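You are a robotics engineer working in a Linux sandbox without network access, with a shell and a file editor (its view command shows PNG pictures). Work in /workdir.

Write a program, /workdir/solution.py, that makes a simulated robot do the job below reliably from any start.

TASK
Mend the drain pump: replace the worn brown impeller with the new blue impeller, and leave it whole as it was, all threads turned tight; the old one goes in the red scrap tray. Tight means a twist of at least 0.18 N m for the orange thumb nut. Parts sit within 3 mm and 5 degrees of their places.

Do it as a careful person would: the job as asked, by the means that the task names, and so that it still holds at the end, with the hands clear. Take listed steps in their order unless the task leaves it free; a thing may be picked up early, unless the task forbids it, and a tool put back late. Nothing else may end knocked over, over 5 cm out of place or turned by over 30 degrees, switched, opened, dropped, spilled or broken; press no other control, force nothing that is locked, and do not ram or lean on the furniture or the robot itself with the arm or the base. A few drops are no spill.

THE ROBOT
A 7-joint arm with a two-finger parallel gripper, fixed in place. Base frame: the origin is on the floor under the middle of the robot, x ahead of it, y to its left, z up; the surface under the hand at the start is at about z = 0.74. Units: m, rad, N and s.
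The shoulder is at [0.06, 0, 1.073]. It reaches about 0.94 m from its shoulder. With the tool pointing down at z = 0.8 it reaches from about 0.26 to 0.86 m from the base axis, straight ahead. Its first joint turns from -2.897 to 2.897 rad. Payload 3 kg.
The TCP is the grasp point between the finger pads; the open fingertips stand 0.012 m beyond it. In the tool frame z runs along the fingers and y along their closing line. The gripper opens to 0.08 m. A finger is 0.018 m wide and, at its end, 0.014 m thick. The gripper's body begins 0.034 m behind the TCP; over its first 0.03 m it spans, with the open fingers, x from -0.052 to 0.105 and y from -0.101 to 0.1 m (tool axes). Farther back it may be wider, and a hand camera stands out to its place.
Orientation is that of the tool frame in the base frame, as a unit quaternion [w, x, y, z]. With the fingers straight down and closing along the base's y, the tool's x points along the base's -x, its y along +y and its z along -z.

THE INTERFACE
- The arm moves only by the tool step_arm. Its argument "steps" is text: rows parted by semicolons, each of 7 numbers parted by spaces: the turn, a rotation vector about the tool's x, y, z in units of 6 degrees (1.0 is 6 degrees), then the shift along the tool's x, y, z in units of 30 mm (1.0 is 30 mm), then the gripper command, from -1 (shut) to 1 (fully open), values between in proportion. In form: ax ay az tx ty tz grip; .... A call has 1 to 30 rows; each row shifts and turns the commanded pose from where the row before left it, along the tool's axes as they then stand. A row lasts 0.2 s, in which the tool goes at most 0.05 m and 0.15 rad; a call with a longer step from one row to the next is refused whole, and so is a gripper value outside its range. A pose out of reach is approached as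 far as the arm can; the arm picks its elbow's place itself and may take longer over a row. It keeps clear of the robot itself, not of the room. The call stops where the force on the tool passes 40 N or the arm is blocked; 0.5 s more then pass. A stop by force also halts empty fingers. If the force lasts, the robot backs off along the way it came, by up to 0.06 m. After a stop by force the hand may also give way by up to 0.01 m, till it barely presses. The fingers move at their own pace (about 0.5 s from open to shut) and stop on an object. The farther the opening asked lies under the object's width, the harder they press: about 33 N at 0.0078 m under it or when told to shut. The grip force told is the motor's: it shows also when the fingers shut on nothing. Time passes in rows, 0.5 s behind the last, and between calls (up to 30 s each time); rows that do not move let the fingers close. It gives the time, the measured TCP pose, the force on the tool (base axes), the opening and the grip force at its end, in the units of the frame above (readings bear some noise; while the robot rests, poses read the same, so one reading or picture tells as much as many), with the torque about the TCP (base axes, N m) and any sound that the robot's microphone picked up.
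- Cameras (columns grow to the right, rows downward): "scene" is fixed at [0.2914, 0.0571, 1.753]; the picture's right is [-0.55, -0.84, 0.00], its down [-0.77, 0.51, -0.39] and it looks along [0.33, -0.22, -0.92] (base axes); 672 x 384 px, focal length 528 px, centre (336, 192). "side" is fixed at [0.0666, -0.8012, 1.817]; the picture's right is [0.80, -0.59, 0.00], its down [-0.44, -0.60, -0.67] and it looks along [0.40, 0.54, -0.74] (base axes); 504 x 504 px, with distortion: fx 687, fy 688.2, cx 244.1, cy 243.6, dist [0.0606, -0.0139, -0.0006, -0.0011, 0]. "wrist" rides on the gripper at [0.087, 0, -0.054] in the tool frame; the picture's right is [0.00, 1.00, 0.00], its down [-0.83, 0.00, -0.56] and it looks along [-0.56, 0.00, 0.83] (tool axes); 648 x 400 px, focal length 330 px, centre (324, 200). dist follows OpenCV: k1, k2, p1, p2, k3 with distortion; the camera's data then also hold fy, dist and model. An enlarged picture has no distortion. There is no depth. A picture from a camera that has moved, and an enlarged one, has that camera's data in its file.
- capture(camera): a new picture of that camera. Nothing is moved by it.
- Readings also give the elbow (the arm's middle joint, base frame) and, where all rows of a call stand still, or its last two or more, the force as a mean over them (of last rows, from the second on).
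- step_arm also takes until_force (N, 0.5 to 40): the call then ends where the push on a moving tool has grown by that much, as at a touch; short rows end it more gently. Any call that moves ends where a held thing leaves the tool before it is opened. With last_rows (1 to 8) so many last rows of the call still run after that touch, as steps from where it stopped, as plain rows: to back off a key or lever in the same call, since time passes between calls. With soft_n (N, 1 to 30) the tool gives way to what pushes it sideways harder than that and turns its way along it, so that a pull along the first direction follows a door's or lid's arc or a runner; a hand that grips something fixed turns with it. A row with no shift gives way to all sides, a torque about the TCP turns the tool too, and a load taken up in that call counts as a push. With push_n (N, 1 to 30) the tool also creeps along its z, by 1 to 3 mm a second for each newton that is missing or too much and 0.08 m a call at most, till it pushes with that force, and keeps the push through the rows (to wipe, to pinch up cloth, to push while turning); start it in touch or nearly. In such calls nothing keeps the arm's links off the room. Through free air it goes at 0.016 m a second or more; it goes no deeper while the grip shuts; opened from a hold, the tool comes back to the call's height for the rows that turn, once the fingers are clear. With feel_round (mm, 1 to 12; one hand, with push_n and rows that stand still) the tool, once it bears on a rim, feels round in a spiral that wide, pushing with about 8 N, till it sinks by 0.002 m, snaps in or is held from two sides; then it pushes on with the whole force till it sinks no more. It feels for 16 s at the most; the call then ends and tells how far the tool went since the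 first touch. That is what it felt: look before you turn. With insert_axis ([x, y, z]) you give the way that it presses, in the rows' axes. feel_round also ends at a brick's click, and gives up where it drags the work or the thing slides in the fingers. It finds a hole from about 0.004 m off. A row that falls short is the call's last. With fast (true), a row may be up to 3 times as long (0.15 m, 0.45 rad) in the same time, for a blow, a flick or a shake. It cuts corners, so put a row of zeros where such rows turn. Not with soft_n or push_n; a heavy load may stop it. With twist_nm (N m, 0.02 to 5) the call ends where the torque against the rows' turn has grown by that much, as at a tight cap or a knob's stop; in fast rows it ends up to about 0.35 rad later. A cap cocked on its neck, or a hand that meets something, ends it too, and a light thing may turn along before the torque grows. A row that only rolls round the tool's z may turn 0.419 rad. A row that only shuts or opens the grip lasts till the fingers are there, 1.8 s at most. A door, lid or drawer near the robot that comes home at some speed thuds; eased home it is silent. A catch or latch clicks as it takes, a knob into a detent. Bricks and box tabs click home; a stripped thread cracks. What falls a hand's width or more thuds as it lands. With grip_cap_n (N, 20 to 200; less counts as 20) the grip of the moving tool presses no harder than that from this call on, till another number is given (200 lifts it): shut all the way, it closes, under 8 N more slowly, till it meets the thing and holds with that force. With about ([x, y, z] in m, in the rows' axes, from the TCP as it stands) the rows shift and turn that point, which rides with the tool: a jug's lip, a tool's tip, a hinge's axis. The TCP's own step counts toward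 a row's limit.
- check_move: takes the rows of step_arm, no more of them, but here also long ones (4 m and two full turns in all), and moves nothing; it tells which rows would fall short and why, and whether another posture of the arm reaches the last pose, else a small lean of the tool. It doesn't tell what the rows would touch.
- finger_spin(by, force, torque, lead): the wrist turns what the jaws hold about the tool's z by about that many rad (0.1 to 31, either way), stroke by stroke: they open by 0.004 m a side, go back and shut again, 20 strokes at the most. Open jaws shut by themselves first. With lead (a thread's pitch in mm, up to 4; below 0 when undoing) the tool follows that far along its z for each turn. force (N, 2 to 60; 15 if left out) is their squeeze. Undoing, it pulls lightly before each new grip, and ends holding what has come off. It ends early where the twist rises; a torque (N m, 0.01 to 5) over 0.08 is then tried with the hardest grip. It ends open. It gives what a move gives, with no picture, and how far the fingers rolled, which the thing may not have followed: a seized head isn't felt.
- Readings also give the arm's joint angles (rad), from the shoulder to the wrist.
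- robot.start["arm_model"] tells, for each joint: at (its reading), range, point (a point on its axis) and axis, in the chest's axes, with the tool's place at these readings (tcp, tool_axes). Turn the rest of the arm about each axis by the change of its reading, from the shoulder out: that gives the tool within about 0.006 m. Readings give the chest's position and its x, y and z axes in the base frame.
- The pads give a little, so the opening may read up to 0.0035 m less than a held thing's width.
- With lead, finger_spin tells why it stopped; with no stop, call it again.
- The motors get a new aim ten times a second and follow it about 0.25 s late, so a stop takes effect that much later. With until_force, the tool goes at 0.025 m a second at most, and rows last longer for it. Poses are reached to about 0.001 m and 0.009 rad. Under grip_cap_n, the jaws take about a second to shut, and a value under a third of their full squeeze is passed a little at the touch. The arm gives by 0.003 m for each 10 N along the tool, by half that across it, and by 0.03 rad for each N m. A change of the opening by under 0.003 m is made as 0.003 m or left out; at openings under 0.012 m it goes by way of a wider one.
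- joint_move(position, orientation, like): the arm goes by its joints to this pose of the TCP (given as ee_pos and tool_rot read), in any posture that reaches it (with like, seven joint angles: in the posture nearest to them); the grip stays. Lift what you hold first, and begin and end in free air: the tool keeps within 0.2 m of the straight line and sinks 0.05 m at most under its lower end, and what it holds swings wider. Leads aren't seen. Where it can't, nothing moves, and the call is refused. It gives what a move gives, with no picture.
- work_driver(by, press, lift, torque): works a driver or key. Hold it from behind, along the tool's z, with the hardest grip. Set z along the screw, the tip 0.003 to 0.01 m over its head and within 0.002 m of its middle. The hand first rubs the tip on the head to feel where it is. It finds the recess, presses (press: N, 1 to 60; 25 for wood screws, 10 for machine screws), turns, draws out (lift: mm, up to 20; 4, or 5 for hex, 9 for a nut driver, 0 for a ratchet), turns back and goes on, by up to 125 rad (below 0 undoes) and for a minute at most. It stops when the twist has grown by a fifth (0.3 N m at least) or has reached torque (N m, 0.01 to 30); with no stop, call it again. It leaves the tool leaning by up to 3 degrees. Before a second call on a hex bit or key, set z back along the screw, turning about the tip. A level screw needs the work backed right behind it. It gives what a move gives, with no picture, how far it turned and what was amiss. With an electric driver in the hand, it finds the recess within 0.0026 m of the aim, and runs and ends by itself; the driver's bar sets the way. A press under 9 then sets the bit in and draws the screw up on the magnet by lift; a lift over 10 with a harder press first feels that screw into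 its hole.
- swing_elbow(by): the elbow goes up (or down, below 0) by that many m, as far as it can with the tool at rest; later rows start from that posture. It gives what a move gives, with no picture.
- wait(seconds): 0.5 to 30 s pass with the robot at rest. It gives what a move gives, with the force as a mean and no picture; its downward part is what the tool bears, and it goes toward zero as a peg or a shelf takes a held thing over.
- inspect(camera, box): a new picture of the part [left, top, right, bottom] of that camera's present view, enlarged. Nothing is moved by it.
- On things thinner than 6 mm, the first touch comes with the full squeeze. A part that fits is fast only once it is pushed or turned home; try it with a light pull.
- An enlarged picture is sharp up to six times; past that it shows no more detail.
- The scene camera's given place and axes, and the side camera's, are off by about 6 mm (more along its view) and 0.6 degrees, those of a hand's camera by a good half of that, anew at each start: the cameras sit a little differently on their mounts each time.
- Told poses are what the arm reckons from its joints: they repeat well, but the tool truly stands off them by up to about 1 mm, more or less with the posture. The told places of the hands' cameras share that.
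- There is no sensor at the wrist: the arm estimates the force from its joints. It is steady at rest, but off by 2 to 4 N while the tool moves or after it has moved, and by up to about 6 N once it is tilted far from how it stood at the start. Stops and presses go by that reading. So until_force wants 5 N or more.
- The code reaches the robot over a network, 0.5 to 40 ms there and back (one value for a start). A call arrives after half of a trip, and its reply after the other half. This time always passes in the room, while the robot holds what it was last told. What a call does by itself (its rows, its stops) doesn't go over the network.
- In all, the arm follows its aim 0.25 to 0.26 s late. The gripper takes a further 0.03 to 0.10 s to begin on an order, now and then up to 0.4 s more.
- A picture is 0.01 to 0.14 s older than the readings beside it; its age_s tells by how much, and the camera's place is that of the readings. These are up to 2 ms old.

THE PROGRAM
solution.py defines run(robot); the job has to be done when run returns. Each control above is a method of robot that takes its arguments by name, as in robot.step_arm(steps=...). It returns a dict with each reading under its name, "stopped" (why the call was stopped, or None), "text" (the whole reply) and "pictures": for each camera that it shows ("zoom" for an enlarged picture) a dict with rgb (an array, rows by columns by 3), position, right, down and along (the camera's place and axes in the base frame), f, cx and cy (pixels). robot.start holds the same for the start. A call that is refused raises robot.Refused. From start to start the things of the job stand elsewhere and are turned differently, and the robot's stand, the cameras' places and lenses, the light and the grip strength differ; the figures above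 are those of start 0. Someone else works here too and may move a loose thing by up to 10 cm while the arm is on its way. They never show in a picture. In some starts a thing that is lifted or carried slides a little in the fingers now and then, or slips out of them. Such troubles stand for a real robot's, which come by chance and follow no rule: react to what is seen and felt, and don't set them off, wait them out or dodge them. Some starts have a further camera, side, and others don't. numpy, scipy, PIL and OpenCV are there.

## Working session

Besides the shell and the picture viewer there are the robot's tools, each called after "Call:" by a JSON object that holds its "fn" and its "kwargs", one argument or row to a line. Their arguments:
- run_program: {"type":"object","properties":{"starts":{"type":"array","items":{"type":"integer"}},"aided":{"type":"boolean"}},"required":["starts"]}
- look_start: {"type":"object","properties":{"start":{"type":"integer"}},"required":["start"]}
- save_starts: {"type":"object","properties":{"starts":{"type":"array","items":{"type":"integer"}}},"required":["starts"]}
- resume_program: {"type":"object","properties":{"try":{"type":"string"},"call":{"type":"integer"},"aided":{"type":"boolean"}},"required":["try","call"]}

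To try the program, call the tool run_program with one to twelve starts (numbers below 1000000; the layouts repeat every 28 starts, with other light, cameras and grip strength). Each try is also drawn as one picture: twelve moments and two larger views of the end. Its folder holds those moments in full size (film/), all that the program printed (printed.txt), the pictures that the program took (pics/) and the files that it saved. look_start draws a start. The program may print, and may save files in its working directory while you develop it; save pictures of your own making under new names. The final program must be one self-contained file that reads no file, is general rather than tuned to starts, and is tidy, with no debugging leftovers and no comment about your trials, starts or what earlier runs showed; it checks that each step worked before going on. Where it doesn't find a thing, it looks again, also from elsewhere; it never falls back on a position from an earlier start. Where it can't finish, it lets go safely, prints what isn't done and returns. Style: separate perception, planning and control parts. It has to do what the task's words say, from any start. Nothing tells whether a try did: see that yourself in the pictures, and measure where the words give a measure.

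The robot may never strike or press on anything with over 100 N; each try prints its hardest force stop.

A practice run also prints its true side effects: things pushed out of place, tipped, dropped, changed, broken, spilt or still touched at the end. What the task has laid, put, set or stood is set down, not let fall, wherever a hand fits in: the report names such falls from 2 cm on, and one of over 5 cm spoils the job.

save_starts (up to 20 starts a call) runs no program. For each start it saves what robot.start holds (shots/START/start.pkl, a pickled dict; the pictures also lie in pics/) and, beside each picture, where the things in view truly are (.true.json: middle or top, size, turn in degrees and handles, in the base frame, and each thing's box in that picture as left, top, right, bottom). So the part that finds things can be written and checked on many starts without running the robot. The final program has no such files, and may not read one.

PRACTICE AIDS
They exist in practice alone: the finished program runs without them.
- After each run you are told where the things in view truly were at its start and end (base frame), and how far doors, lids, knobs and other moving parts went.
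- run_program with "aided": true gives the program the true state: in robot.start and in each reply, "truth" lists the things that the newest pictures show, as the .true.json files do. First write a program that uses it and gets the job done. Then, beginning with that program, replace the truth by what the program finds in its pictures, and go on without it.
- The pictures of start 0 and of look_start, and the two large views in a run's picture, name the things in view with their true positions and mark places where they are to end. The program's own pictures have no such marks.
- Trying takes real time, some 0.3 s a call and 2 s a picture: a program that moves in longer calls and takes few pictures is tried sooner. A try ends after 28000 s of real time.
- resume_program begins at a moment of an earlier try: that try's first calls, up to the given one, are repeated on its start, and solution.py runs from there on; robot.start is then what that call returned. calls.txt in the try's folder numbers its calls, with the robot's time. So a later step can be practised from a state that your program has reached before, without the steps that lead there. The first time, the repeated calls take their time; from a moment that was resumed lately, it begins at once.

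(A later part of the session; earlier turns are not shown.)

```bash
cd /workdir && cat src/c_perception.py
```

```text
# =============================================================================
# Perception
# =============================================================================

# Colours are measured against the table's wood, which takes out the camera's cast: ranges of
# hue (degrees) and saturation in the plane of log(red / green) and log(blue / green), and of
# log brightness.
COLOURS = {
    "wood": ((-180, 180), (0, 0.075), (-1.2, 0.7)),
    "orange": ((-70, -16), (0.33, 3), (-2.8, 0.8)),
    "red": ((-20, 22), (0.38, 3), (-2.4, 0.5)),
    "blue": ((103, 152), (0.45, 3), (-3, 0)),
    "grey": ((102, 145), (0.1, 0.38), (-2.3, -0.22)),
    "black": ((-180, 180), (0, 0.35), (-5, -1.2)),
    "brown": ((-75, -25), (0.12, 0.5), (-2.8, -0.4)),
}
USUAL_WOOD = np.array([0.11, -0.21, 4.6])
SEARCH_SPAN = 0.12      # a missing part is sought this far to each side of a point


class Fit(NamedTuple):
    frame: np.ndarray
    edges: float        # share of the model's visible edges that the picture shows
    colour: float       # share of its visible surface that has the right colour

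    @property
    def good(self):
        return self.edges > 0.58 and self.score > 1.0

    @property
    def score(self):
        return self.edges + self.colour


class View:
    """A picture with its camera."""

    def __init__(self, picture, correction=np.eye(4), wood=USUAL_WOOD):
        axes = np.stack([picture["right"], picture["down"], picture["along"]], 1)
        self.told = pose(picture["position"], Rotation.from_matrix(axes).as_matrix())
        self.frame = self.told @ correction
        self.focal = picture["f"]
        self.centre = np.array([picture["cx"], picture["cy"]]) - 0.5
        self.rgb = np.asarray(picture["rgb"], np.float32)
        self.size = np.array(self.rgb.shape[1::-1])
        self.wood = wood
        self.hand, self.gap, self.fingers = None, None, []
        self._masks = {}

    def add_hand(self, hand, gap):
        self.hand, self.gap, self.fingers = hand, gap, moved(finger_solids(gap), hand)

    @property
    def eye(self):
        return origin(self.frame)

    @cached_property
    def tone(self):
        return cv2.GaussianBlur(np.log(self.rgb + 15), (0, 0), 0.8)

    @cached_property
    def hues(self):
        red, green, blue = cv2.split(np.log(cv2.GaussianBlur(self.rgb, (0, 0), 1.0) + 4))
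        return np.dstack([red - green, blue - green, (red + green + blue) / 3])

    def mask(self, colour):
        if colour not in self._masks:
            red, blue, light = cv2.split(self.hues - self.wood)
            measures = np.degrees(np.arctan2(blue, red)), np.hypot(red, blue), light
            self._masks[colour] = np.all([(low <= value) & (value <= high)
                                          for value, (low, high) in zip(measures, COLOURS[colour])], 0)
        return self._masks[colour]

    def project(self, points):
        local = apply(inverse(self.frame), points)
        return local[..., :2] / np.maximum(local[..., 2:], 1e-3) * self.focal + self.centre

    def ground(self, pixel, height):
        sight = self.frame[:3, :3] @ np.r_[(np.asarray(pixel) - self.centre) / self.focal, 1]
        return self.eye + sight * (height - self.eye[2]) / min(sight[2], -0.05)

    def scale(self, point):
        """Pixels to a metre at the point."""
        return self.focal / np.linalg.norm(point - self.eye)

    def inside(self, pixels, margin=3):
        return np.all((pixels > margin) & (pixels < self.size - 1 - margin), -1)

    def sees(self, points, blockers):
        return self.inside(self.project(points)) & ~hidden_by(blockers + self.fingers, points, self.eye)

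    def sample(self, image, pixels):
        index = np.rint(pixels).astype(int)
        return image[np.clip(index[..., 1], 0, self.size[1] - 1), np.clip(index[..., 0], 0, self.size[0] - 1)]

    def sample_shifted(self, image, points, shifts):
        """The image's values at each point (rows) moved by each shift (columns)."""
        lens = np.c_[self.focal * np.eye(3, 2), np.r_[0, 0, 1]]
        lens[2, :2] = self.centre
        into = self.frame[:3, :3] @ lens
        points, shifts = np.float32((points - self.eye) @ into), np.float32(shifts @ into)
        u, v, depth = (points[:, axis, None] + shifts[:, axis] for axis in range(3))
        return cv2.remap(image, u / depth, v / depth, cv2.INTER_NEAREST)


def outline(view, solids, blockers, spacing):
    """Visible edge points of the solids, with the edges' normals in the picture."""
    pieces = [(apply(solid.place, points), along @ solid.place[:3, :3].T) for solid in solids
              for points, along in solid.edges(apply(inverse(solid.place), view.eye), spacing)]
    points, along = (np.concatenate(column) for column in zip(*pieces))
    seen = view.sees(points, solids + blockers)
    points, along = points[seen], along[seen]
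    tangents = unit(view.project(points + 1e-4 * along) - view.project(points))
    return points, tangents[:, ::-1] * [1, -1]


def patches(view, solids, blockers, spacing):
    """Visible surface points of the solids, by colour."""
    for colour in sorted({solid.colour for solid in solids if solid.colour}):
        points = surface_of([solid for solid in solids if solid.colour == colour], spacing)
        yield colour, points[view.sees(points, solids + blockers)]


def colour_hits(view, solids, blockers):
    return np.concatenate([view.sample(view.mask(colour), view.project(points))
                           for colour, points in patches(view, solids, blockers, 3 * MM)])


def match_edges(view, solids, blockers, reach):
    """Seek each edge point across its edge.

    Returns the points, the way each has to move, how far, and how clear the edge is.
    """
    points, normals = outline(view, solids, blockers, 1.5 * MM)
    if len(points) < 20:
        return points[:0], points[:0], np.zeros(0), np.zeros(0)
    pixels = view.project(points)
    span = max(2.0, reach * view.scale(points.mean(0)))
    steps = np.arange(-np.ceil(span) - 1, np.ceil(span) + 1.1, 0.5)
    profiles = 0
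    for aside in (-1.5, 0, 1.5):
        start = pixels + aside * normals[:, ::-1] * [1, -1]
        spots = (start[:, None] + normals[:, None] * steps[:, None]).astype(np.float32)
        profiles += cv2.remap(view.tone, spots, None, cv2.INTER_CUBIC, borderMode=cv2.BORDER_REPLICATE) / 3
    slopes = np.linalg.norm(profiles[:, 2:] - profiles[:, :-2], axis=2)
    before, here, after, steps = slopes[:, :-2], slopes[:, 1:-1], slopes[:, 2:], steps[2:-2]
    peaks = (here >= after) & (here > before)
    best = np.argmax(peaks * np.sqrt(here) * np.exp(-0.85 * (steps / span) ** 2), 1)
    before, here, after = (values[np.arange(len(best)), best] for values in (before, here, after))
    offsets = steps[best] + 0.25 * np.clip((before - after) / (before - 2 * here + after - 1e-9), -2, 2)
    clarity = np.clip((here - 0.012) / 0.06, 0, 1) * peaks.any(1)
    depth = (points - view.eye) @ view.frame[:3, 2]
    ways = np.c_[normals, -np.sum(normals * (pixels - view.centre), 1) / view.focal] @ view.frame[:3, :3].T
    return points, ways, offsets * depth / view.focal, clarity


def robust_step(jacobian, misses, clarity, reach, so_far):
    """One Gauss-Newton step for unknowns that are scaled to a unit prior."""
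    step = np.zeros(len(so_far))
    for width in (0.7, 0.4, 0.3):
        weights = clarity / (1 + ((misses - jacobian @ step) / (width * reach)) ** 2) / MM ** 2
        normal = jacobian.T @ (jacobian * weights[:, None]) + np.eye(len(step))
        step = np.linalg.solve(normal, jacobian.T @ (weights * misses) - so_far)
    return step


def freedom(shift, rotation=(0, 0, 0), axes=np.eye(3)):
    """How far a frame may be off along and about three axes: one twist in each row."""
    return np.kron(np.eye(2), axes.T) * np.r_[shift, rotation][:, None]


def twisted(frame, twist):
    return shifted(turned(frame, twist[3:], origin(frame)), twist[:3])


ON_TABLE = freedom((0.01, 0.01, 0), (0, 0, 0.2))
ANY_WAY = freedom((0.01, 0.01, 0.01), (0.3, 0.3, 0.3))
REACHES = np.array([3, 2, 1.4, 1, 0.8, 0.7]) * MM
WIDE_REACHES = np.r_[np.array([6, 5, 4]) * MM, REACHES, REACHES[-1]]


def judge(views, model, frame, blockers):
    solids, found = moved(model, frame), []
    for view in views:
        _, _, misses, clarity = match_edges(view, solids, blockers, REACHES[-1])
        found += list((np.abs(misses) < max(0.55 * MM, 0.9 / view.scale(origin(frame)))) & (clarity > 0.15))
    hits = np.concatenate([colour_hits(view, solids, blockers) for view in views])
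    return Fit(frame, float(np.mean(found)) if found else 0.0, float(hits.mean()) if len(hits) >= 10 else 1.0)


def refine(views, model, frame, free, blockers=(), reaches=REACHES):
    """Move the model within its freedom until its edges lie on those of the pictures."""
    blockers, start, state = list(blockers), frame, np.zeros(len(free))
    for reach in reaches:
        matches = [match_edges(view, moved(model, frame), blockers, reach) for view in views]
        points, ways, misses, clarity = (np.concatenate(column) for column in zip(*matches))
        jacobian = np.c_[ways, np.cross(points - origin(frame), ways)] @ free.T
        state += robust_step(jacobian, misses, clarity, reach, state)
        frame = twisted(start, state @ free)
    return judge(views, model, frame, blockers)


def edge_maps(view, blur, count=12):
    """For each of several directions, how clearly each pixel lies on an edge across that direction."""
    smooth = cv2.GaussianBlur(view.tone, (0, 0), blur)
    dx, dy = (1.25 * blur * cv2.Sobel(smooth, cv2.CV_32F, *order, ksize=1) for order in ((1, 0), (0, 1)))
    straight, slanting = np.sum(dx * dx - dy * dy, -1), np.sum(2 * dx * dy, -1)
    contrasts = [np.sqrt(np.maximum(straight * np.cos(angle) + slanting * np.sin(angle), 0))
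                 for angle in 2 * np.pi * np.arange(count) / count]
    return [np.float32(contrast / (contrast + 0.2)) for contrast in contrasts]


def ratings(view, model, frames, shifts, blockers, blur):
    """How well each frame (rows) at each shift (columns) matches the blurred edges and the colours."""
    maps = edge_maps(view, max(0.8, blur * view.scale(origin(frames[0]))))
    masks = {solid.colour: np.float32(view.mask(solid.colour)) for solid in model if solid.colour}
    scores = np.zeros((len(frames), len(shifts)))
    for score, frame in zip(scores, frames):
        solids = moved(model, frame)
        points, normals = outline(view, solids, blockers, 4 * MM)
        if len(points) < 8:
            continue
        directions = np.rint(np.arctan2(normals[:, 1], normals[:, 0]) / np.pi * len(maps)).astype(int) % len(maps)
        for direction in set(directions):
            score += view.sample_shifted(maps[direction], points[directions == direction], shifts).sum(0)
        score *= 2 / len(points)
        for colour, points in patches(view, solids, blockers, 5 * MM):
            if len(points):
                score += view.sample_shifted(masks[colour], points, shifts).mean(0) / len(masks)
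    return scores


def scan(views, model, frames, shifts, blockers=(), blur=1.2 * MM):
    """The best of the frames, each tried at all the shifts."""
    scores = sum(ratings(view, model, frames, shifts, list(blockers), blur) for view in views)
    frame, shift = np.unravel_index(np.argmax(scores), scores.shape)
    return shifted(frames[frame], shifts[shift])


def level_shifts(span, step=2.5 * MM):
    return lattice(spread(-span, span, step), spread(-span, span, step), [0.0])


def spins(frame, symmetry, step=0.1):
    """The frame turned about its own axis to each angle that looks different."""
    if not symmetry:
        return [frame]
    return [frame @ spin(yaw) for yaw in spread(-np.pi / symmetry, np.pi / symmetry, step)]


def blobs(view, colour, height, least, most):
    """Middles of the patches of a colour whose area, lying at that height, is in a range."""
    mask = cv2.morphologyEx(view.mask(colour).astype(np.uint8), cv2.MORPH_OPEN, np.ones((2, 2), np.uint8))
    _, _, stats, middles = cv2.connectedComponentsWithStats(mask)
    points = []
    for area, middle in zip(stats[1:, cv2.CC_STAT_AREA], middles[1:]):
        point = view.ground(middle, height)
        depth = (point - view.eye) @ view.frame[:3, 2]
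        area *= depth ** 3 / view.focal ** 2 / np.linalg.norm(point - view.eye)
        if least < area < most and depth < 1.5:
            points.append(point)
    return points


def best_of(fits):
    return max(fits, key=lambda fit: fit.score, default=None)


def spot_pump(view, model, nuts):
    """The pump anywhere in a picture, sought from the colour of its nuts, or else of its coil."""
    if nuts:
        colour, anchor = "orange", origin(nuts[0].seat) + 0.012 * UP
    else:
        colour, anchor = "red", np.array([0, -0.045, 0.036])
    fits = []
    for point in blobs(view, colour, TABLE + anchor[2], 1.5e-4, 2.5e-3)[:12]:
        frames = [pose(point) @ spin(yaw) @ pose(-anchor) for yaw in spread(-np.pi, np.pi, 0.1)]
        first = refine([view], model, scan([view], model, frames, level_shifts(5 * MM)), ON_TABLE)
        fits += [first] + [refine([view], model, first.frame @ spin(yaw), ON_TABLE) for yaw in np.radians([120, 240])]
        if best_of(fits).edges > 0.8:
            break
    return best_of(fit for fit in fits if fit.good)


def track(view, model, frame, span, blockers=(), symmetry=0):
    """A model that lies near a known pose, at the same height and tilt."""
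    fit = refine([view], model, frame, ON_TABLE, blockers)
    if fit.edges < 0.8:
        start = scan([view], model, spins(frame, symmetry), level_shifts(span), blockers)
        fit = best_of([fit, refine([view], model, start, ON_TABLE, blockers)])
    return fit


def on_support(view, part, point, blockers):
    """A part that stands upright near a point, on the table or in a tray."""
    fit = track(view, part.solids, pose(at_height(point, TABLE)), 0.015, blockers, part.symmetry)
    if not fit.good:
        return fit
    loose = refine([view], part.solids, fit.frame, freedom((0.01, 0.01, 0.006), (0, 0, 0.2)), blockers).frame
    height = min(TABLE + SUPPORTS, key=lambda height: abs(height - loose[2, 3]) + 0.3 * (height - TABLE))
    start = pose(view.ground(view.project(origin(loose)), height), loose[:3, :3])
    return refine([view], part.solids, start, ON_TABLE, blockers, REACHES[2:])


def on_seat(view, part, seat, blockers):
    """A part that is on the axis of its seat, but may stand higher or askew."""
    shifts = lattice([0.0], [0.0], spread(0, 0.01, 2 * MM))
    start = scan([view], part.solids, spins(seat, part.symmetry), shifts, blockers)
    free = freedom((0.0004, 0.0004, 0.003), (0.02, 0.02, 0.1))
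    return best_of(refine([view], part.solids, frame, free, blockers) for frame in (seat, start))


def in_fingers(view, model, frame, hand):
    """A held model, which may have slid along the pads or swung between them.

    One picture tells the distance only roughly, so the known place across the fingers is kept
    unless the model has plainly moved.
    """
    axes = hand[:3, :3]
    fit = refine([view], model, frame, freedom((0.0002, 0.0005, 0.003), (0.015, 0.02, 0.03), axes))
    if fit.edges > 0.8 and np.linalg.norm(origin(fit.frame) - origin(frame)) < 1.5 * MM:
        return fit
    free = freedom((0.002, 0.0005, 0.003), (0.015, 0.05, 0.03), axes)
    shifts = lattice(spread(-0.008, 0.008, 2 * MM), [0.0], spread(-0.004, 0.012, 2 * MM)) @ axes.T
    frames = [turned(frame, angle * axes[:, 1], origin(hand)) for angle in spread(-0.6, 0.6, 0.15)]
    return best_of(refine([view], model, start, free) for start in (fit.frame, scan([view], model, frames, shifts)))


def attitudes(step=0.35):
    """Rotations that point an axis every way."""
    return [turn(tilt * ray(angle)) for tilt in spread(0, np.pi, step)
            for angle in np.linspace(0, 2 * np.pi, 1 + int(2 * np.pi * np.sin(tilt) / step), endpoint=False)]


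def coloured_places(views, part, centre, twins):
    """Places round a centre that have the part's colour in all the views, but for one in which they may be hidden."""
    size = min(part.radius, 0.03)
    across = spread(-SEARCH_SPAN, SEARCH_SPAN, np.clip(size / 5, 3 * MM, 5 * MM))
    places = at_height(centre, TABLE) + lattice(across, across, spread(0.006, 0.14, across[1] - across[0]))
    shares = []
    for view in views:
        box = int(1.4 * size * view.scale(centre))
        pixels = view.project(places)
        shares.append(view.sample(cv2.blur(np.float32(view.mask(part.colour)), (box, box)), pixels)
                      * view.inside(pixels))
    shares = np.sort(shares, 0)[1]
    for twin in twins:
        shares[np.linalg.norm(places - twin, axis=1) < 1.7 * part.radius] = 0
    best = np.argsort(-shares)[:8000]
    return places[best[shares[best] > max(0.12, 0.35 * shares.max())]]


def in_any_pose(views, part, places, blockers):
    """A part that lies any way up with its middle at one of the places."""
    centre = np.median(places, 0)
    frames = [pose(centre, rotation) @ pose(-part.middle) for rotation in attitudes()]
    scores = sum(ratings(view, part.core, frames, places - centre, [], 2 * MM) for view in views)
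    nudges = lattice(*[spread(-0.004, 0.004, 2 * MM)] * 3)
    fits = []
    for index in np.argsort(-scores.max(1))[:10]:
        frame = shifted(frames[index], places[np.argmax(scores[index])] - centre)
        frame = scan(views, part.solids, spins(frame, part.symmetry, 0.15), nudges, blockers, 2 * MM)
        fit = refine(views, part.solids, frame, ANY_WAY, blockers, WIDE_REACHES)
        if apply(fit.frame, surface_of(part.solids, 3 * MM))[:, 2].min() > TABLE - 3 * MM:
            fits.append(fit)
    return best_of(fit for fit in fits if fit.good)


def levelled(frame):
    """The frame set exactly upright on a support if it is nearly so."""
    height = min(TABLE + SUPPORTS, key=lambda height: abs(height - frame[2, 3]))
    if tilt_of(frame) > 0.06 or abs(height - frame[2, 3]) > 1.5 * MM:
        return frame
    return pose(at_height(origin(frame), height)) @ spin(bearing(frame[:3, 0]))


def calibrate(views, model, frame):
    """The error in the hand camera's told place, and the pose of a model, from several views of it."""
    free = freedom((0.01, 0.01, 0.0003), (0, 0, 0.2))
    mount = freedom((0.004, 0.004, 0.005), (0.008, 0.008, 0.008))
    start, state, correction = frame, np.zeros(12), np.eye(4)
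    for reach in WIDE_REACHES:
        rows = []
        for view in views:
            points, ways, misses, clarity = match_edges(view, moved(model, frame), [], reach)
            axes = view.frame[:3, :3]
            rows.append((np.c_[np.c_[ways, np.cross(points - origin(frame), ways)] @ free.T,
                               -np.c_[ways @ axes, np.cross(points - view.eye, ways) @ axes] @ mount.T],
                         misses, clarity))
        state += robust_step(*(np.concatenate(column) for column in zip(*rows)), reach, state)
        frame, correction = twisted(start, state[:6] @ free), twisted(np.eye(4), state[6:] @ mount)
        for view in views:
            view.frame = view.told @ correction
    return correction, frame


def wood_colour(view, middle):
    """The colour of the table round a point on it."""
    points = np.array([middle + radius * ray(angle) for radius in (0.12, 0.14, 0.16)
                       for angle in spread(0, 2 * np.pi, 0.05)])
    pixels = view.project(points[view.sees(points, [])])
    return np.median(view.sample(view.hues, pixels), 0)


def bare_table(view):
    """Where the picture shows the table's top. The floor has a like hue, but is darker and beyond an edge."""
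    sharp = ndimage.binary_dilation(np.linalg.norm(np.gradient(view.tone.mean(2)), axis=0) > 0.055)
    labels, count = ndimage.label(view.mask("wood") & ~sharp)
    regions = np.arange(count + 1)
    light = ndimage.mean(view.hues[..., 2], labels, regions) - view.wood[2]
    table = (regions > 0) & (np.bincount(labels.ravel()) > 1500) & (light > -0.45)
    return ndimage.binary_closing(table[labels], iterations=2)


def ground_share(view, place, radius, colour, blockers):
    """How much of what can be seen of a level disc has the colour."""
    offsets = level_shifts(radius, 3 * MM)
    points = place + offsets[np.linalg.norm(offsets, axis=1) <= radius]
    points = points[view.sees(points, blockers)]
    return float(view.sample(view.mask(colour), view.project(points)).mean()) if len(points) else 1.0


def scrap_tray(view):
    """The frame of the red tray's floor, with x along its length, if the picture shows all of it."""
    _, labels, stats, middles = cv2.connectedComponentsWithStats(view.mask("red").astype(np.uint8))
    for label in 1 + np.argsort(-stats[1:, cv2.CC_STAT_AREA])[:4]:
        hull = cv2.convexHull(cv2.findNonZero((labels == label).astype(np.uint8)))[:, 0]
        covered = cv2.fillConvexPoly(np.zeros(labels.shape, np.uint8), hull, 1) > 0
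        plan = view.ground(middles[label], TABLE) + level_shifts(0.13, 1.5 * MM)
        for height in (0, TRAY_HEIGHT):
            plan = plan[view.sample(covered, view.project(plan + height * UP))]
        if len(plan) < 100 or not view.inside(hull, 1).all():
            continue
        middle, sides, angle = cv2.minAreaRect(plan[:, :2].astype(np.float32))
        if 0.1 < min(sides) < 0.13 and 0.12 < max(sides) < 0.15:
            yaw = np.radians(angle) + (np.pi / 2 if sides[1] > sides[0] else 0)
            return pose(at_height(middle, TABLE + TRAY_FLOOR)) @ spin(yaw)
    return None


def see_pump(work, view):
    """Bring the pump's pose up to date. The cover and the ring have play, so they only guide the fit."""
    blockers = work.load_solids(view.hand) + work.loose_solids()
    fit = track(view, work.pump_model(), work.pump, 0.01, blockers)
    if fit.edges < 0.58:
        return False
    blockers += moved(work.fitted_solids((COVER, RING, WORN, SPARE)), fit.frame)
    model = PUMP_BODY + work.fitted_solids((NUT,))
    work.pump = refine([view], model, fit.frame, ON_TABLE, blockers, REACHES[2:]).frame
    return True


def see_seated(work, view, item):
    """Whether an item stands straight over its seat; if so, its height is noted."""
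    seat = work.seat(item)
    fit = on_seat(view, item.part, seat, work.surroundings(item))
    if not fit.good or flat_distance(origin(fit.frame), origin(seat)) > 2 * MM or tilt_of(fit.frame) > 0.06:
        return False
    item.fitted, item.height = True, fit.frame[2, 3] - seat[2, 3]
    item.frame = pose(origin(fit.frame)) @ spin(bearing(fit.frame[:3, 0]))
    return True


def see_between_fingers(work, view, item):
    """Place a fitted item more finely from close by, keeping the height that was seen from above."""
    free = freedom((0.001, 0.001, 0.0001), (0, 0, 0.05))
    fit = refine([view], item.part.solids, item.frame, free, work.surroundings(item), REACHES[1:])
    if fit.good:
        item.frame = fit.frame
    return fit.good


def see_loose(work, view, item, span):
    fit = track(view, item.part.solids, item.frame, span, work.surroundings(item), item.part.symmetry)
    if fit.good:
        item.frame = fit.frame
    return fit.good


def see_load(work, view):
    """Bring the held item's place in the fingers up to date."""
    item = work.held
    solids = item.part.solids
    if item.part.give:
        squash = np.diag([1, min(1, view.gap / item.part.width), 1, 1])
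        solids = moved(solids, inverse(item.grip) @ squash @ item.grip)
    fit = in_fingers(view, solids, view.hand @ item.grip, view.hand)
    if fit.good:
        item.grip = inverse(view.hand) @ fit.frame
    return fit.good


def see_anywhere(work, views, item, centre):
    """Find an item near a point in whatever pose, from views from several sides."""
    places = coloured_places(views, item.part, centre, work.twins(item))
    fit = in_any_pose(views, item.part, places, work.surroundings(item)) if len(places) else None
    if fit:
        item.frame = levelled(fit.frame)
    return bool(fit)


def candidates(work, view, item, near):
    """Patches of an item's colour and size that are not its twins, the nearest first."""
    part = item.part
    area = np.pi * part.radius ** 2
    points = [point for point in blobs(view, part.colour, TABLE + part.middle[2], 0.12 * area, 3 * area)
              if all(flat_distance(view.ground(view.project(point), twin[2]), twin) > 0.012
                     for twin in work.twins(item))]
    return sorted(points, key=lambda point: flat_distance(point, near))[:6]
```

```bash
cd /workdir && cat src/d_planning.py src/e_control.py
```

```text
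# =============================================================================
# Planning
# =============================================================================

SHOULDER = np.array([0.06, 0.0, 1.073])
CRUISE = TABLE + PUMP_TOP + 0.05    # at this height of the TCP, the hand and its load pass over the pump
LOOKOUT = TABLE + 0.34              # and at this height over all else on the table
MIDDLE_YAW = np.pi / 4              # hand's yaw against the arm's heading with the last joint at its middle
YAW_ROOM = 2.4
MOST_LEAN = 1.0                     # near the table the hand can lean this far back,
CAMERA_LEAN = 0.5                   # and this far towards its camera


def heading(point):
    return bearing(point - SHOULDER)


def wrist_turn(hand):
    """How far the last joint is from its middle at this pose."""
    return wrap(yaw_of(hand) - heading(origin(hand)) - MIDDLE_YAW)


def wrist_of(hand):
    along, out = hand[:3, 2], ray(heading(origin(hand)))
    return origin(hand) - 0.207 * along - 0.088 * unit(out - (out @ along) * along)


def overreach(hand):
    """By how much the wrist would be farther from the shoulder than the arm is long."""
    return np.linalg.norm(wrist_of(hand) - SHOULDER) - 0.705


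def within_reach(hand):
    for _ in range(3):
        hand = shifted(hand, -max(0, overreach(hand)) * ray(heading(origin(hand))))
    return hand


def raised_to(hand, height):
    return pose(at_height(origin(hand), height), hand[:3, :3])


def facing(point, turn_by=0.0, height=LOOKOUT):
    """A pose from which the hand camera has the point in the clear upper part of its picture."""
    yaw = heading(point) + turn_by
    back = 0.42 * (height + 0.054 - point[2]) - 0.087
    return within_reach(hand_pose(at_height(point - back * ray(yaw), height), yaw))


def views_round(point):
    """Poses from which the point is seen from four sides."""
    return [facing(point, turn_by) for turn_by in (-1.4, 0, 1.5, 3.0)]


def lookouts(point):
    """Poses from which to search round a point: from several sides, then farther afield."""
    radius = np.clip(flat_distance(point, SHOULDER), 0.42, 0.7)
    for aside, turns in ((0, (0, -1.4, 1.5, 3.0)), (0.45, (0, 1.5)), (-0.45, (0, -1.4)), (-0.9, (0,)), (0.9, (0,))):
        middle = at_height(SHOULDER + radius * ray(heading(point) + aside), TABLE)
        for turn_by in turns:
            yield facing(middle, turn_by)


def calibration_poses(pump):
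    """Views of the pump from all sides, heights and both halves of the picture."""
    middle = origin(pump)
    for turn_by, aside, rise in ((-1.3, 0, 0), (0, 0.07, 0.01), (0, -0.07, 0.01), (1.1, 0, 0.07), (2.5, 0, 0)):
        yaw = heading(middle) + turn_by
        yield within_reach(hand_pose(at_height(middle + aside * ray(yaw + np.pi / 2), CRUISE + rise), yaw))


def yaw_between_studs(pump):
    """The handiest yaw at which the camera looks, and the fingers go down, between two studs."""
    return min(bearing(pump[:3, 0]) + STUD_ANGLES, key=lambda yaw: abs(wrap(yaw - heading(origin(pump)) - 0.3)))


def yaw_facing_in(pump, stud):
    """The yaw at which the camera sees a stud with the pump behind it, or the nearest that the wrist allows."""
    natural = heading(stud) + MIDDLE_YAW
    return natural + np.clip(wrap(bearing(origin(pump) - stud) - natural), -YAW_ROOM + 0.2, YAW_ROOM - 0.2)


def yaw_for_turning(pump, stud):
    """The yaw at the middle of a stroke on a nut, at which both fingers are farthest from the cover's pipe."""
    natural = heading(stud) + MIDDLE_YAW
    return natural + wrap(bearing(origin(pump) - stud) - natural, np.pi)


def sits_well(item):
    """Whether a held item is straight and deep enough in the fingers to be fitted."""
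    point, axis = apply(item.grip, item.part.grip * UP), item.grip[:3, 2]
    return np.hypot(*axis[:2]) < 0.05 and abs(point[0]) < 0.003 and -0.003 < point[2] < 0.005


def hand_over_seat(seat, item, yaw, height):
    """The pose at which a held item is over its seat, with its foot at a height above the table.

    The cover is turned as it was, or by a third of a turn from that if the wrist does not allow it.
    """
    hand = hand_pose(origin(seat), yaw)
    if item.part is COVER:
        yaw += bearing(seat[:3, 0]) - bearing((hand @ item.grip)[:3, 0])
        hands = [hand_pose(origin(seat), yaw + third) for third in np.radians([0, 120, 240])]
        hand = next(hand for hand in hands if abs(wrist_turn(hand)) < YAW_ROOM)
    return shifted(hand, at_height(origin(seat), TABLE + height) - origin(hand @ item.grip))


def pitched(angle):
    """A turn about the closing line of a hand that has no yaw."""
    return pose(rotation=turn(angle * Y))


def grips_of(item):
    """Ways to take a loose part across its axis, as (cost, pose).

    Along the axis is best, and next best a grip from which the part can be set down upright.
    """
    part, ways = item.part, []
    for yaw in np.radians(np.arange(0, 360, 10)):
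        waist = item.frame @ pose(part.waist * UP) @ spin(yaw)
        for pitch in np.radians(np.arange(-180, 180, 6)):
            frame = waist @ pitched(pitch)
            if tilt_of(frame) > MOST_LEAN:
                continue
            askew = max(pitch - MOST_LEAN, -pitch - CAMERA_LEAN, 0)
            cost = 100 * (pitch != 0) + 100 * abs(pitch) + 500 * askew + 40 * tilt_of(frame)
            if part is COVER and item.grip is not None:
                cost += 30 * abs(wrap(yaw - yaw_of(inverse(item.grip))))
            ways += [(cost + 10 * shallow / MM, frame @ hand_pose((part.grip - part.waist + shallow) * UP, 0))
                     for shallow in (0, 3.5 * MM, 7 * MM)]
    return ways


def settings_of(item, place):
    """Ways to put a held part on a level place, as (cost, pose).

    Upright is best. A part that is being turned over may be let go just above the place.
    """
    ways, shape = [], surface_of(item.part.solids, 3 * MM)
    for pitch in spread(-MOST_LEAN, MOST_LEAN, 0.05):
        hand = pitched(pitch) @ hand_pose((0, 0, 0), 0)
        frame = hand @ item.grip
        hand = shifted(hand, -at_height(apply(frame, item.part.middle), apply(frame, shape)[:, 2].min()))
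        cost = 400 * max(tilt_of(frame) - 0.05, 0) + 20 * abs(pitch)
        ways += [(cost + 15 * gap / MM, pose(place + gap * UP) @ spin(yaw) @ hand)
                 for gap in (0, 4 * MM, 8 * MM) for yaw in np.radians(np.arange(0, 360, 10))]
    return ways


def places_in_tray(tray):
    """The tray's middle, and before it places nearer the robot if the tray is far off."""
    room = TRAY_INSIDE / 2 - 0.04
    places = apply(tray, lattice(spread(-room[0], room[0], 0.004), spread(-room[1], room[1], 0.004), [0.0]))
    beyond = np.maximum(np.linalg.norm((places - SHOULDER)[:, :2], axis=1) - 0.76, 0)
    nearest = places[np.argmin(3 * beyond + np.linalg.norm(places - origin(tray), axis=1))]
    return list(np.linspace(nearest, origin(tray), 3))


class Bench:
    """A map of the table round the pump, for choosing places and keeping the hand clear."""

    CELL, HALF = 2.5 * MM, 0.7

    def __init__(self, middle):
        axis = np.arange(-self.HALF, self.HALF, self.CELL)
        self.shape = (len(axis), len(axis))
        self.points = lattice(middle[0] + axis, middle[1] + axis, [TABLE])
        self.bare = np.zeros(len(self.points), bool)
        self.chosen, self.shunned = [], []

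    def add(self, view):
        pixels = view.project(self.points)
        self.bare |= view.inside(pixels) & view.sample(bare_table(view), pixels)

    def strike_out(self, place, radius):
        self.bare &= np.linalg.norm((self.points - place)[:, :2], axis=1) > radius

    def _cells(self, points):
        index = np.rint((points[:, :2] - self.points[0, :2]) / self.CELL).astype(int)
        return np.ravel_multi_index(index.T, self.shape, mode="clip")

    def _heights(self, solids, margin):
        heights = np.full(len(self.points), TABLE)
        if solids:
            points = surface_of(solids, 1.7 * MM)
            np.maximum.at(heights, self._cells(points), points[:, 2])
        return ndimage.maximum_filter(heights.reshape(self.shape), 2 * round(margin / self.CELL) + 1).ravel()

    def clearest(self, ways, opening, obstacles, between=()):
        """The cheapest way that keeps the hand clear of things known and unknown; None if all would hit.

        The solids that go between the fingers need no margin.
        """
        close = np.maximum(self._heights(obstacles, 2.5 * MM), self._heights(between, 0))
        wide = self._heights(obstacles, 20 * MM)
        shape = np.r_[surface_of(PALM, 6 * MM), surface_of(finger_solids(opening), 4 * MM), surface_of(NECK, 0.012)]
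        wrist = 0.07 * np.array([rotation @ UP for rotation in attitudes(0.25)])
        best, best_cost = None, np.inf
        for cost, hand in sorted(ways, key=lambda way: way[0]):
            if cost > best_cost:
                break
            if overreach(hand) > 0 or abs(wrist_turn(hand)) > YAW_ROOM:
                continue
            points = np.r_[apply(hand, shape), wrist_of(hand) + wrist]
            cells, height = self._cells(points), points[:, 2]
            if np.any(height < close[cells] + 2 * MM):
                continue
            far = np.linalg.norm((points - origin(hand))[:, :2], axis=1) > 0.08
            cost += 0.15 * np.sum(far & ~self.bare[cells] & (close[cells] == TABLE))
            cost += min(0.5 * np.sum(height < wide[cells] + 2 * MM), 60) + 8 * abs(wrist_turn(hand) + 0.4)
            cost += 150 * sum(gap_between(hand, bad) < 0.012 for bad in self.shunned)
            if cost < best_cost:
                best, best_cost = hand, cost
        self.chosen = [] if best is None else [best]
        return best

    def shun_last_choice(self):
        self.shunned, self.chosen = self.shunned + self.chosen, []

    def parking(self, part, pump, others):
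        """A bare place near the pump with room for the hand, or None."""
        def distance(point):
            return np.linalg.norm((self.points - point)[:, :2], axis=1)

        room = ndimage.distance_transform_edt(self.bare.reshape(self.shape)).ravel() * self.CELL - part.radius
        from_pump, from_arm = distance(origin(pump)), distance(SHOULDER)
        usable = (room > 0.03) & (from_pump > 0.18) & (from_arm > 0.3) & (from_arm < 0.72)
        for other in others:
            usable &= distance(origin(other.frame)) > part.radius + other.part.radius + 0.045
        cost = from_pump + 2 * np.maximum(0.07 - room, 0) + 0.3 * np.abs(from_arm - 0.48)
        return self.points[usable][np.argmin(cost[usable])] if usable.any() else None


# =============================================================================
# Control
# =============================================================================

FULL_OPENING = 0.08
STROKE = 2.1        # how far the wrist rolls with one grip on a nut
ROLL_STEP = 0.41


class Setback(Exception):
    """A step did not work."""


class Arm:
    """Moves of the hand. A move that cannot be made, or loses the load, raises a Setback."""

    def __init__(self, robot):
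        self.robot, self.reading = robot, robot.start
        self.asked, self.loaded = FULL_OPENING, False
        self.middle_roll = float(np.mean(robot.start["arm_model"]["range"][6]))

    # ---- readings ------------------------------------------------------------

    def call(self, control, **arguments):
        try:
            reply = control(**arguments)
        except self.robot.Refused as refusal:
            raise Setback(f"the robot refused a call: {refusal}") from refusal
        self.reading = {**self.reading, **reply}
        return reply

    @property
    def pose(self):
        w, x, y, z = self.reading["tool_rot"]
        return pose(self.reading["ee_pos"], Rotation.from_quat([x, y, z, w]).as_matrix())

    @property
    def height(self):
        return self.reading["ee_pos"][2]

    @property
    def gap(self):
        return self.reading["finger_gap"]

    @property
    def holding(self):
        return self.gap > 0.004 and self.reading["grip_force"] > 1

    def confirm_hold(self):
        """Whether the fingers hold something. On a soft part their force may fail for a moment."""
        if not self.holding:
            self.call(self.robot.wait, seconds=0.5)
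        return self.holding

    # ---- rows ----------------------------------------------------------------

    def row(self, rotvec=(0, 0, 0), shift=(0, 0, 0)):
        return np.r_[np.divide(rotvec, np.radians(6)), np.divide(shift, 0.03), 2 * self.asked / FULL_OPENING - 1]

    def jaw_row(self, opening):
        self.asked = min(opening, FULL_OPENING)
        return self.row()

    def roll_rows(self, angle, advance=0.0, step=ROLL_STEP):
        """A roll, clockwise from above, and an advance along the fingers."""
        count = max(1, int(np.ceil(abs(angle) / step)))
        return [self.row(angle / count * UP, advance / count * UP)] * count

    def path_rows(self, start, target, step):
        """A straight way between two poses, rolling the way round that keeps the last joint in its range."""
        yaw, lean, shift = yaw_of(start), lean_of(start), origin(target) - origin(start)
        roll = self.reading["joint angles"][6] - self.middle_roll
        roll += wrap(heading(origin(target)) - heading(origin(start)))
        swing = roll + wrap(yaw_of(target) - yaw - roll)
        tip = lean_of(target) - lean
        count = max(1, int(np.ceil(max(np.linalg.norm(shift) / step, np.hypot(swing, np.linalg.norm(tip)) / 0.14))))
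        way = [hand_pose(origin(start) + share * shift, yaw + share * swing, lean + share * tip)
               for share in np.linspace(0, 1, count + 1)]
        steps = [inverse(before) @ after for before, after in zip(way, way[1:])]
        return [self.row(rotvec_of(step[:3, :3]), origin(step)) for step in steps]

    def step(self, rows, **options):
        """Run the rows of one call; returns why it was stopped, if it was."""
        steps = "; ".join(" ".join(f"{value:.4f}" for value in row) for row in rows)
        reason = self.call(self.robot.step_arm, steps=steps, **options)["stopped"]
        if self.loaded and not self.confirm_hold():
            raise Setback("the load slipped out of the fingers")
        return reason

    def send(self, rows, **options):
        """Run rows; returns whether the force or twist that the options name ended them."""
        for first in range(0, len(rows), 30):
            reason = self.step(rows[first:first + 30], **options)
            if reason:
                met = "as much as was asked" in reason or "torque grew" in reason
                if not met and "left the tool" not in reason:
                    raise Setback("the hand was blocked")
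                return met
        return False

    # ---- moves ---------------------------------------------------------------

    def move(self, target, step=0.04, **options):
        """Go straight to a pose; returns whether a touch ended the move."""
        for _ in range(5):
            if self.send(self.path_rows(self.pose, target, step), **options):
                return True
            if gap_between(self.pose, target) < 0.005:
                return False
        raise Setback("the hand does not get to its place")

    def settle(self, target):
        """Get exactly to a pose. The joints stick on tiny steps, so each correction comes with a short lift."""
        if gap_between(self.pose, target) > 0.003:
            self.move(target, step=0.015)
        for _ in range(4):
            error = origin(target) - origin(self.pose)
            if np.hypot(*error[:2]) < 0.3 * MM and gap_between(self.pose, target) < 0.7 * MM:
                return
            above = shifted(target, 2 * MM * UP)
            self.send(self.path_rows(self.pose, above, 0.01) + [self.row()] + self.path_rows(above, target, 0.01))

    def rise(self, height=CRUISE):
        if self.height < height - 0.003:
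            self.move(within_reach(raised_to(self.pose, height)), step=0.03)

    def lift_elbow(self):
        """Rolls of the wrist make the elbow drift sideways; bring it back over the arm's line."""
        aside = np.cross(ray(heading(origin(self.pose))), np.subtract(self.reading["elbow"], SHOULDER))[2]
        if abs(aside) > 0.08:
            self.call(self.robot.swing_elbow, by=0.3)

    def travel(self, target):
        """Go up, across and down to a pose at or above the cruising height."""
        self.rise(target[2, 3])
        self.lift_elbow()
        if self.height > target[2, 3] + 0.01:
            self.move(within_reach(raised_to(target, self.height)))
        self.move(target)
        self.move(target)

    def hover(self, hand):
        """Go to the cruising height over a pose, and higher if the hand leans before or after."""
        lean = max(lean_angle(hand), lean_angle(self.pose))
        self.travel(within_reach(raised_to(hand, CRUISE + np.clip(0.15 * (lean - 0.05), 0, 0.06))))

    def lower(self, hand, force, slack=0.0):
        """Go gently down to a pose, or past it by the slack; returns how far above it the hand stopped.

        The force reading is rough, so an early touch counts only if it comes twice at the same height.
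        """
        goal = shifted(hand, -slack * UP)
        for _ in range(6):
            if not self.move(goal, step=0.004 if force > 6 else 0.0015, until_force=force):
                break
            first = self.height
            if first < hand[2, 3] + 1.5 * MM:
                break
            self.move(shifted(self.pose, 0.003 * UP))
            if not self.move(goal, step=0.0015, until_force=force) or self.height > first - MM:
                break
        return self.height - hand[2, 3]

    def feel_for_hole(self):
        """Press lightly on a rim and feel round until the load sinks."""
        self.step([self.row()] * 2, push_n=8, feel_round=3)

    # ---- fingers -------------------------------------------------------------

    def open(self, opening):
        self.loaded = False
        self.send([self.jaw_row(opening)])

    def grasp(self, part):
        self.send([self.jaw_row(part.squeeze)], grip_cap_n=200)
        if not self.confirm_hold() or not part.width - part.give - 0.004 < self.gap < part.width + 0.004:
            self.open(max(part.opening, self.gap + 0.006))
            raise Setback(f"the fingers did not close on the {part.name}")
        self.loaded = True

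    def roll_back(self, yaw):
        """Rows that let go of a nut and roll the open fingers round it to a yaw."""
        return [self.jaw_row(NUT.opening)] + self.roll_rows(wrap(yaw_of(self.pose) - yaw))

    def regrip(self, yaw, squeeze, cap=200):
        """Take a new grip on a nut at another yaw."""
        self.send(self.roll_back(yaw) + [self.row(), self.jaw_row(squeeze)], grip_cap_n=cap)
        if abs(self.gap - NUT.width) > 0.004:
            raise Setback("the fingers did not close on the nut")

    def twist_after(self, angle):
        """Roll a little, and read the torque against the roll once the hand is at rest."""
        self.send(self.roll_rows(angle))
        return self.reading["moment"][2]


class Eyes:
    """The hand camera. Its place is reckoned from the hand's, so that both are in exactly the same frame."""

    def __init__(self, robot, arm):
        self.robot, self.arm = robot, arm
        self.whole = View(robot.start["pictures"]["wrist"])
        self.mount = inverse(arm.pose) @ self.whole.told
        self.correction, self.wood = np.eye(4), USUAL_WOOD

    def box_round(self, point, radius):
        self.whole.frame = self.arm.pose @ self.mount @ self.correction
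        pixel, half = self.whole.project(point), radius * self.whole.scale(point)
        low, high = np.maximum(pixel - half, 0), np.minimum(pixel + half, self.whole.size)
        return [int(value) for value in (*low, *high)] if np.all(high - low > 30) else None

    def look(self, point=None, radius=None):
        """A new picture: the whole view, or an enlarged one round a point."""
        box = None if point is None else self.box_round(point, radius)
        if box:
            picture = self.arm.call(self.robot.inspect, camera="wrist", box=box)["pictures"]["zoom"]
        else:
            picture = self.arm.call(self.robot.capture, camera="wrist")["pictures"]["wrist"]
        hand = self.arm.pose
        view = View({**picture, "position": origin(hand @ self.mount)}, self.correction, self.wood)
        view.add_hand(hand, self.arm.gap)
        return view
```

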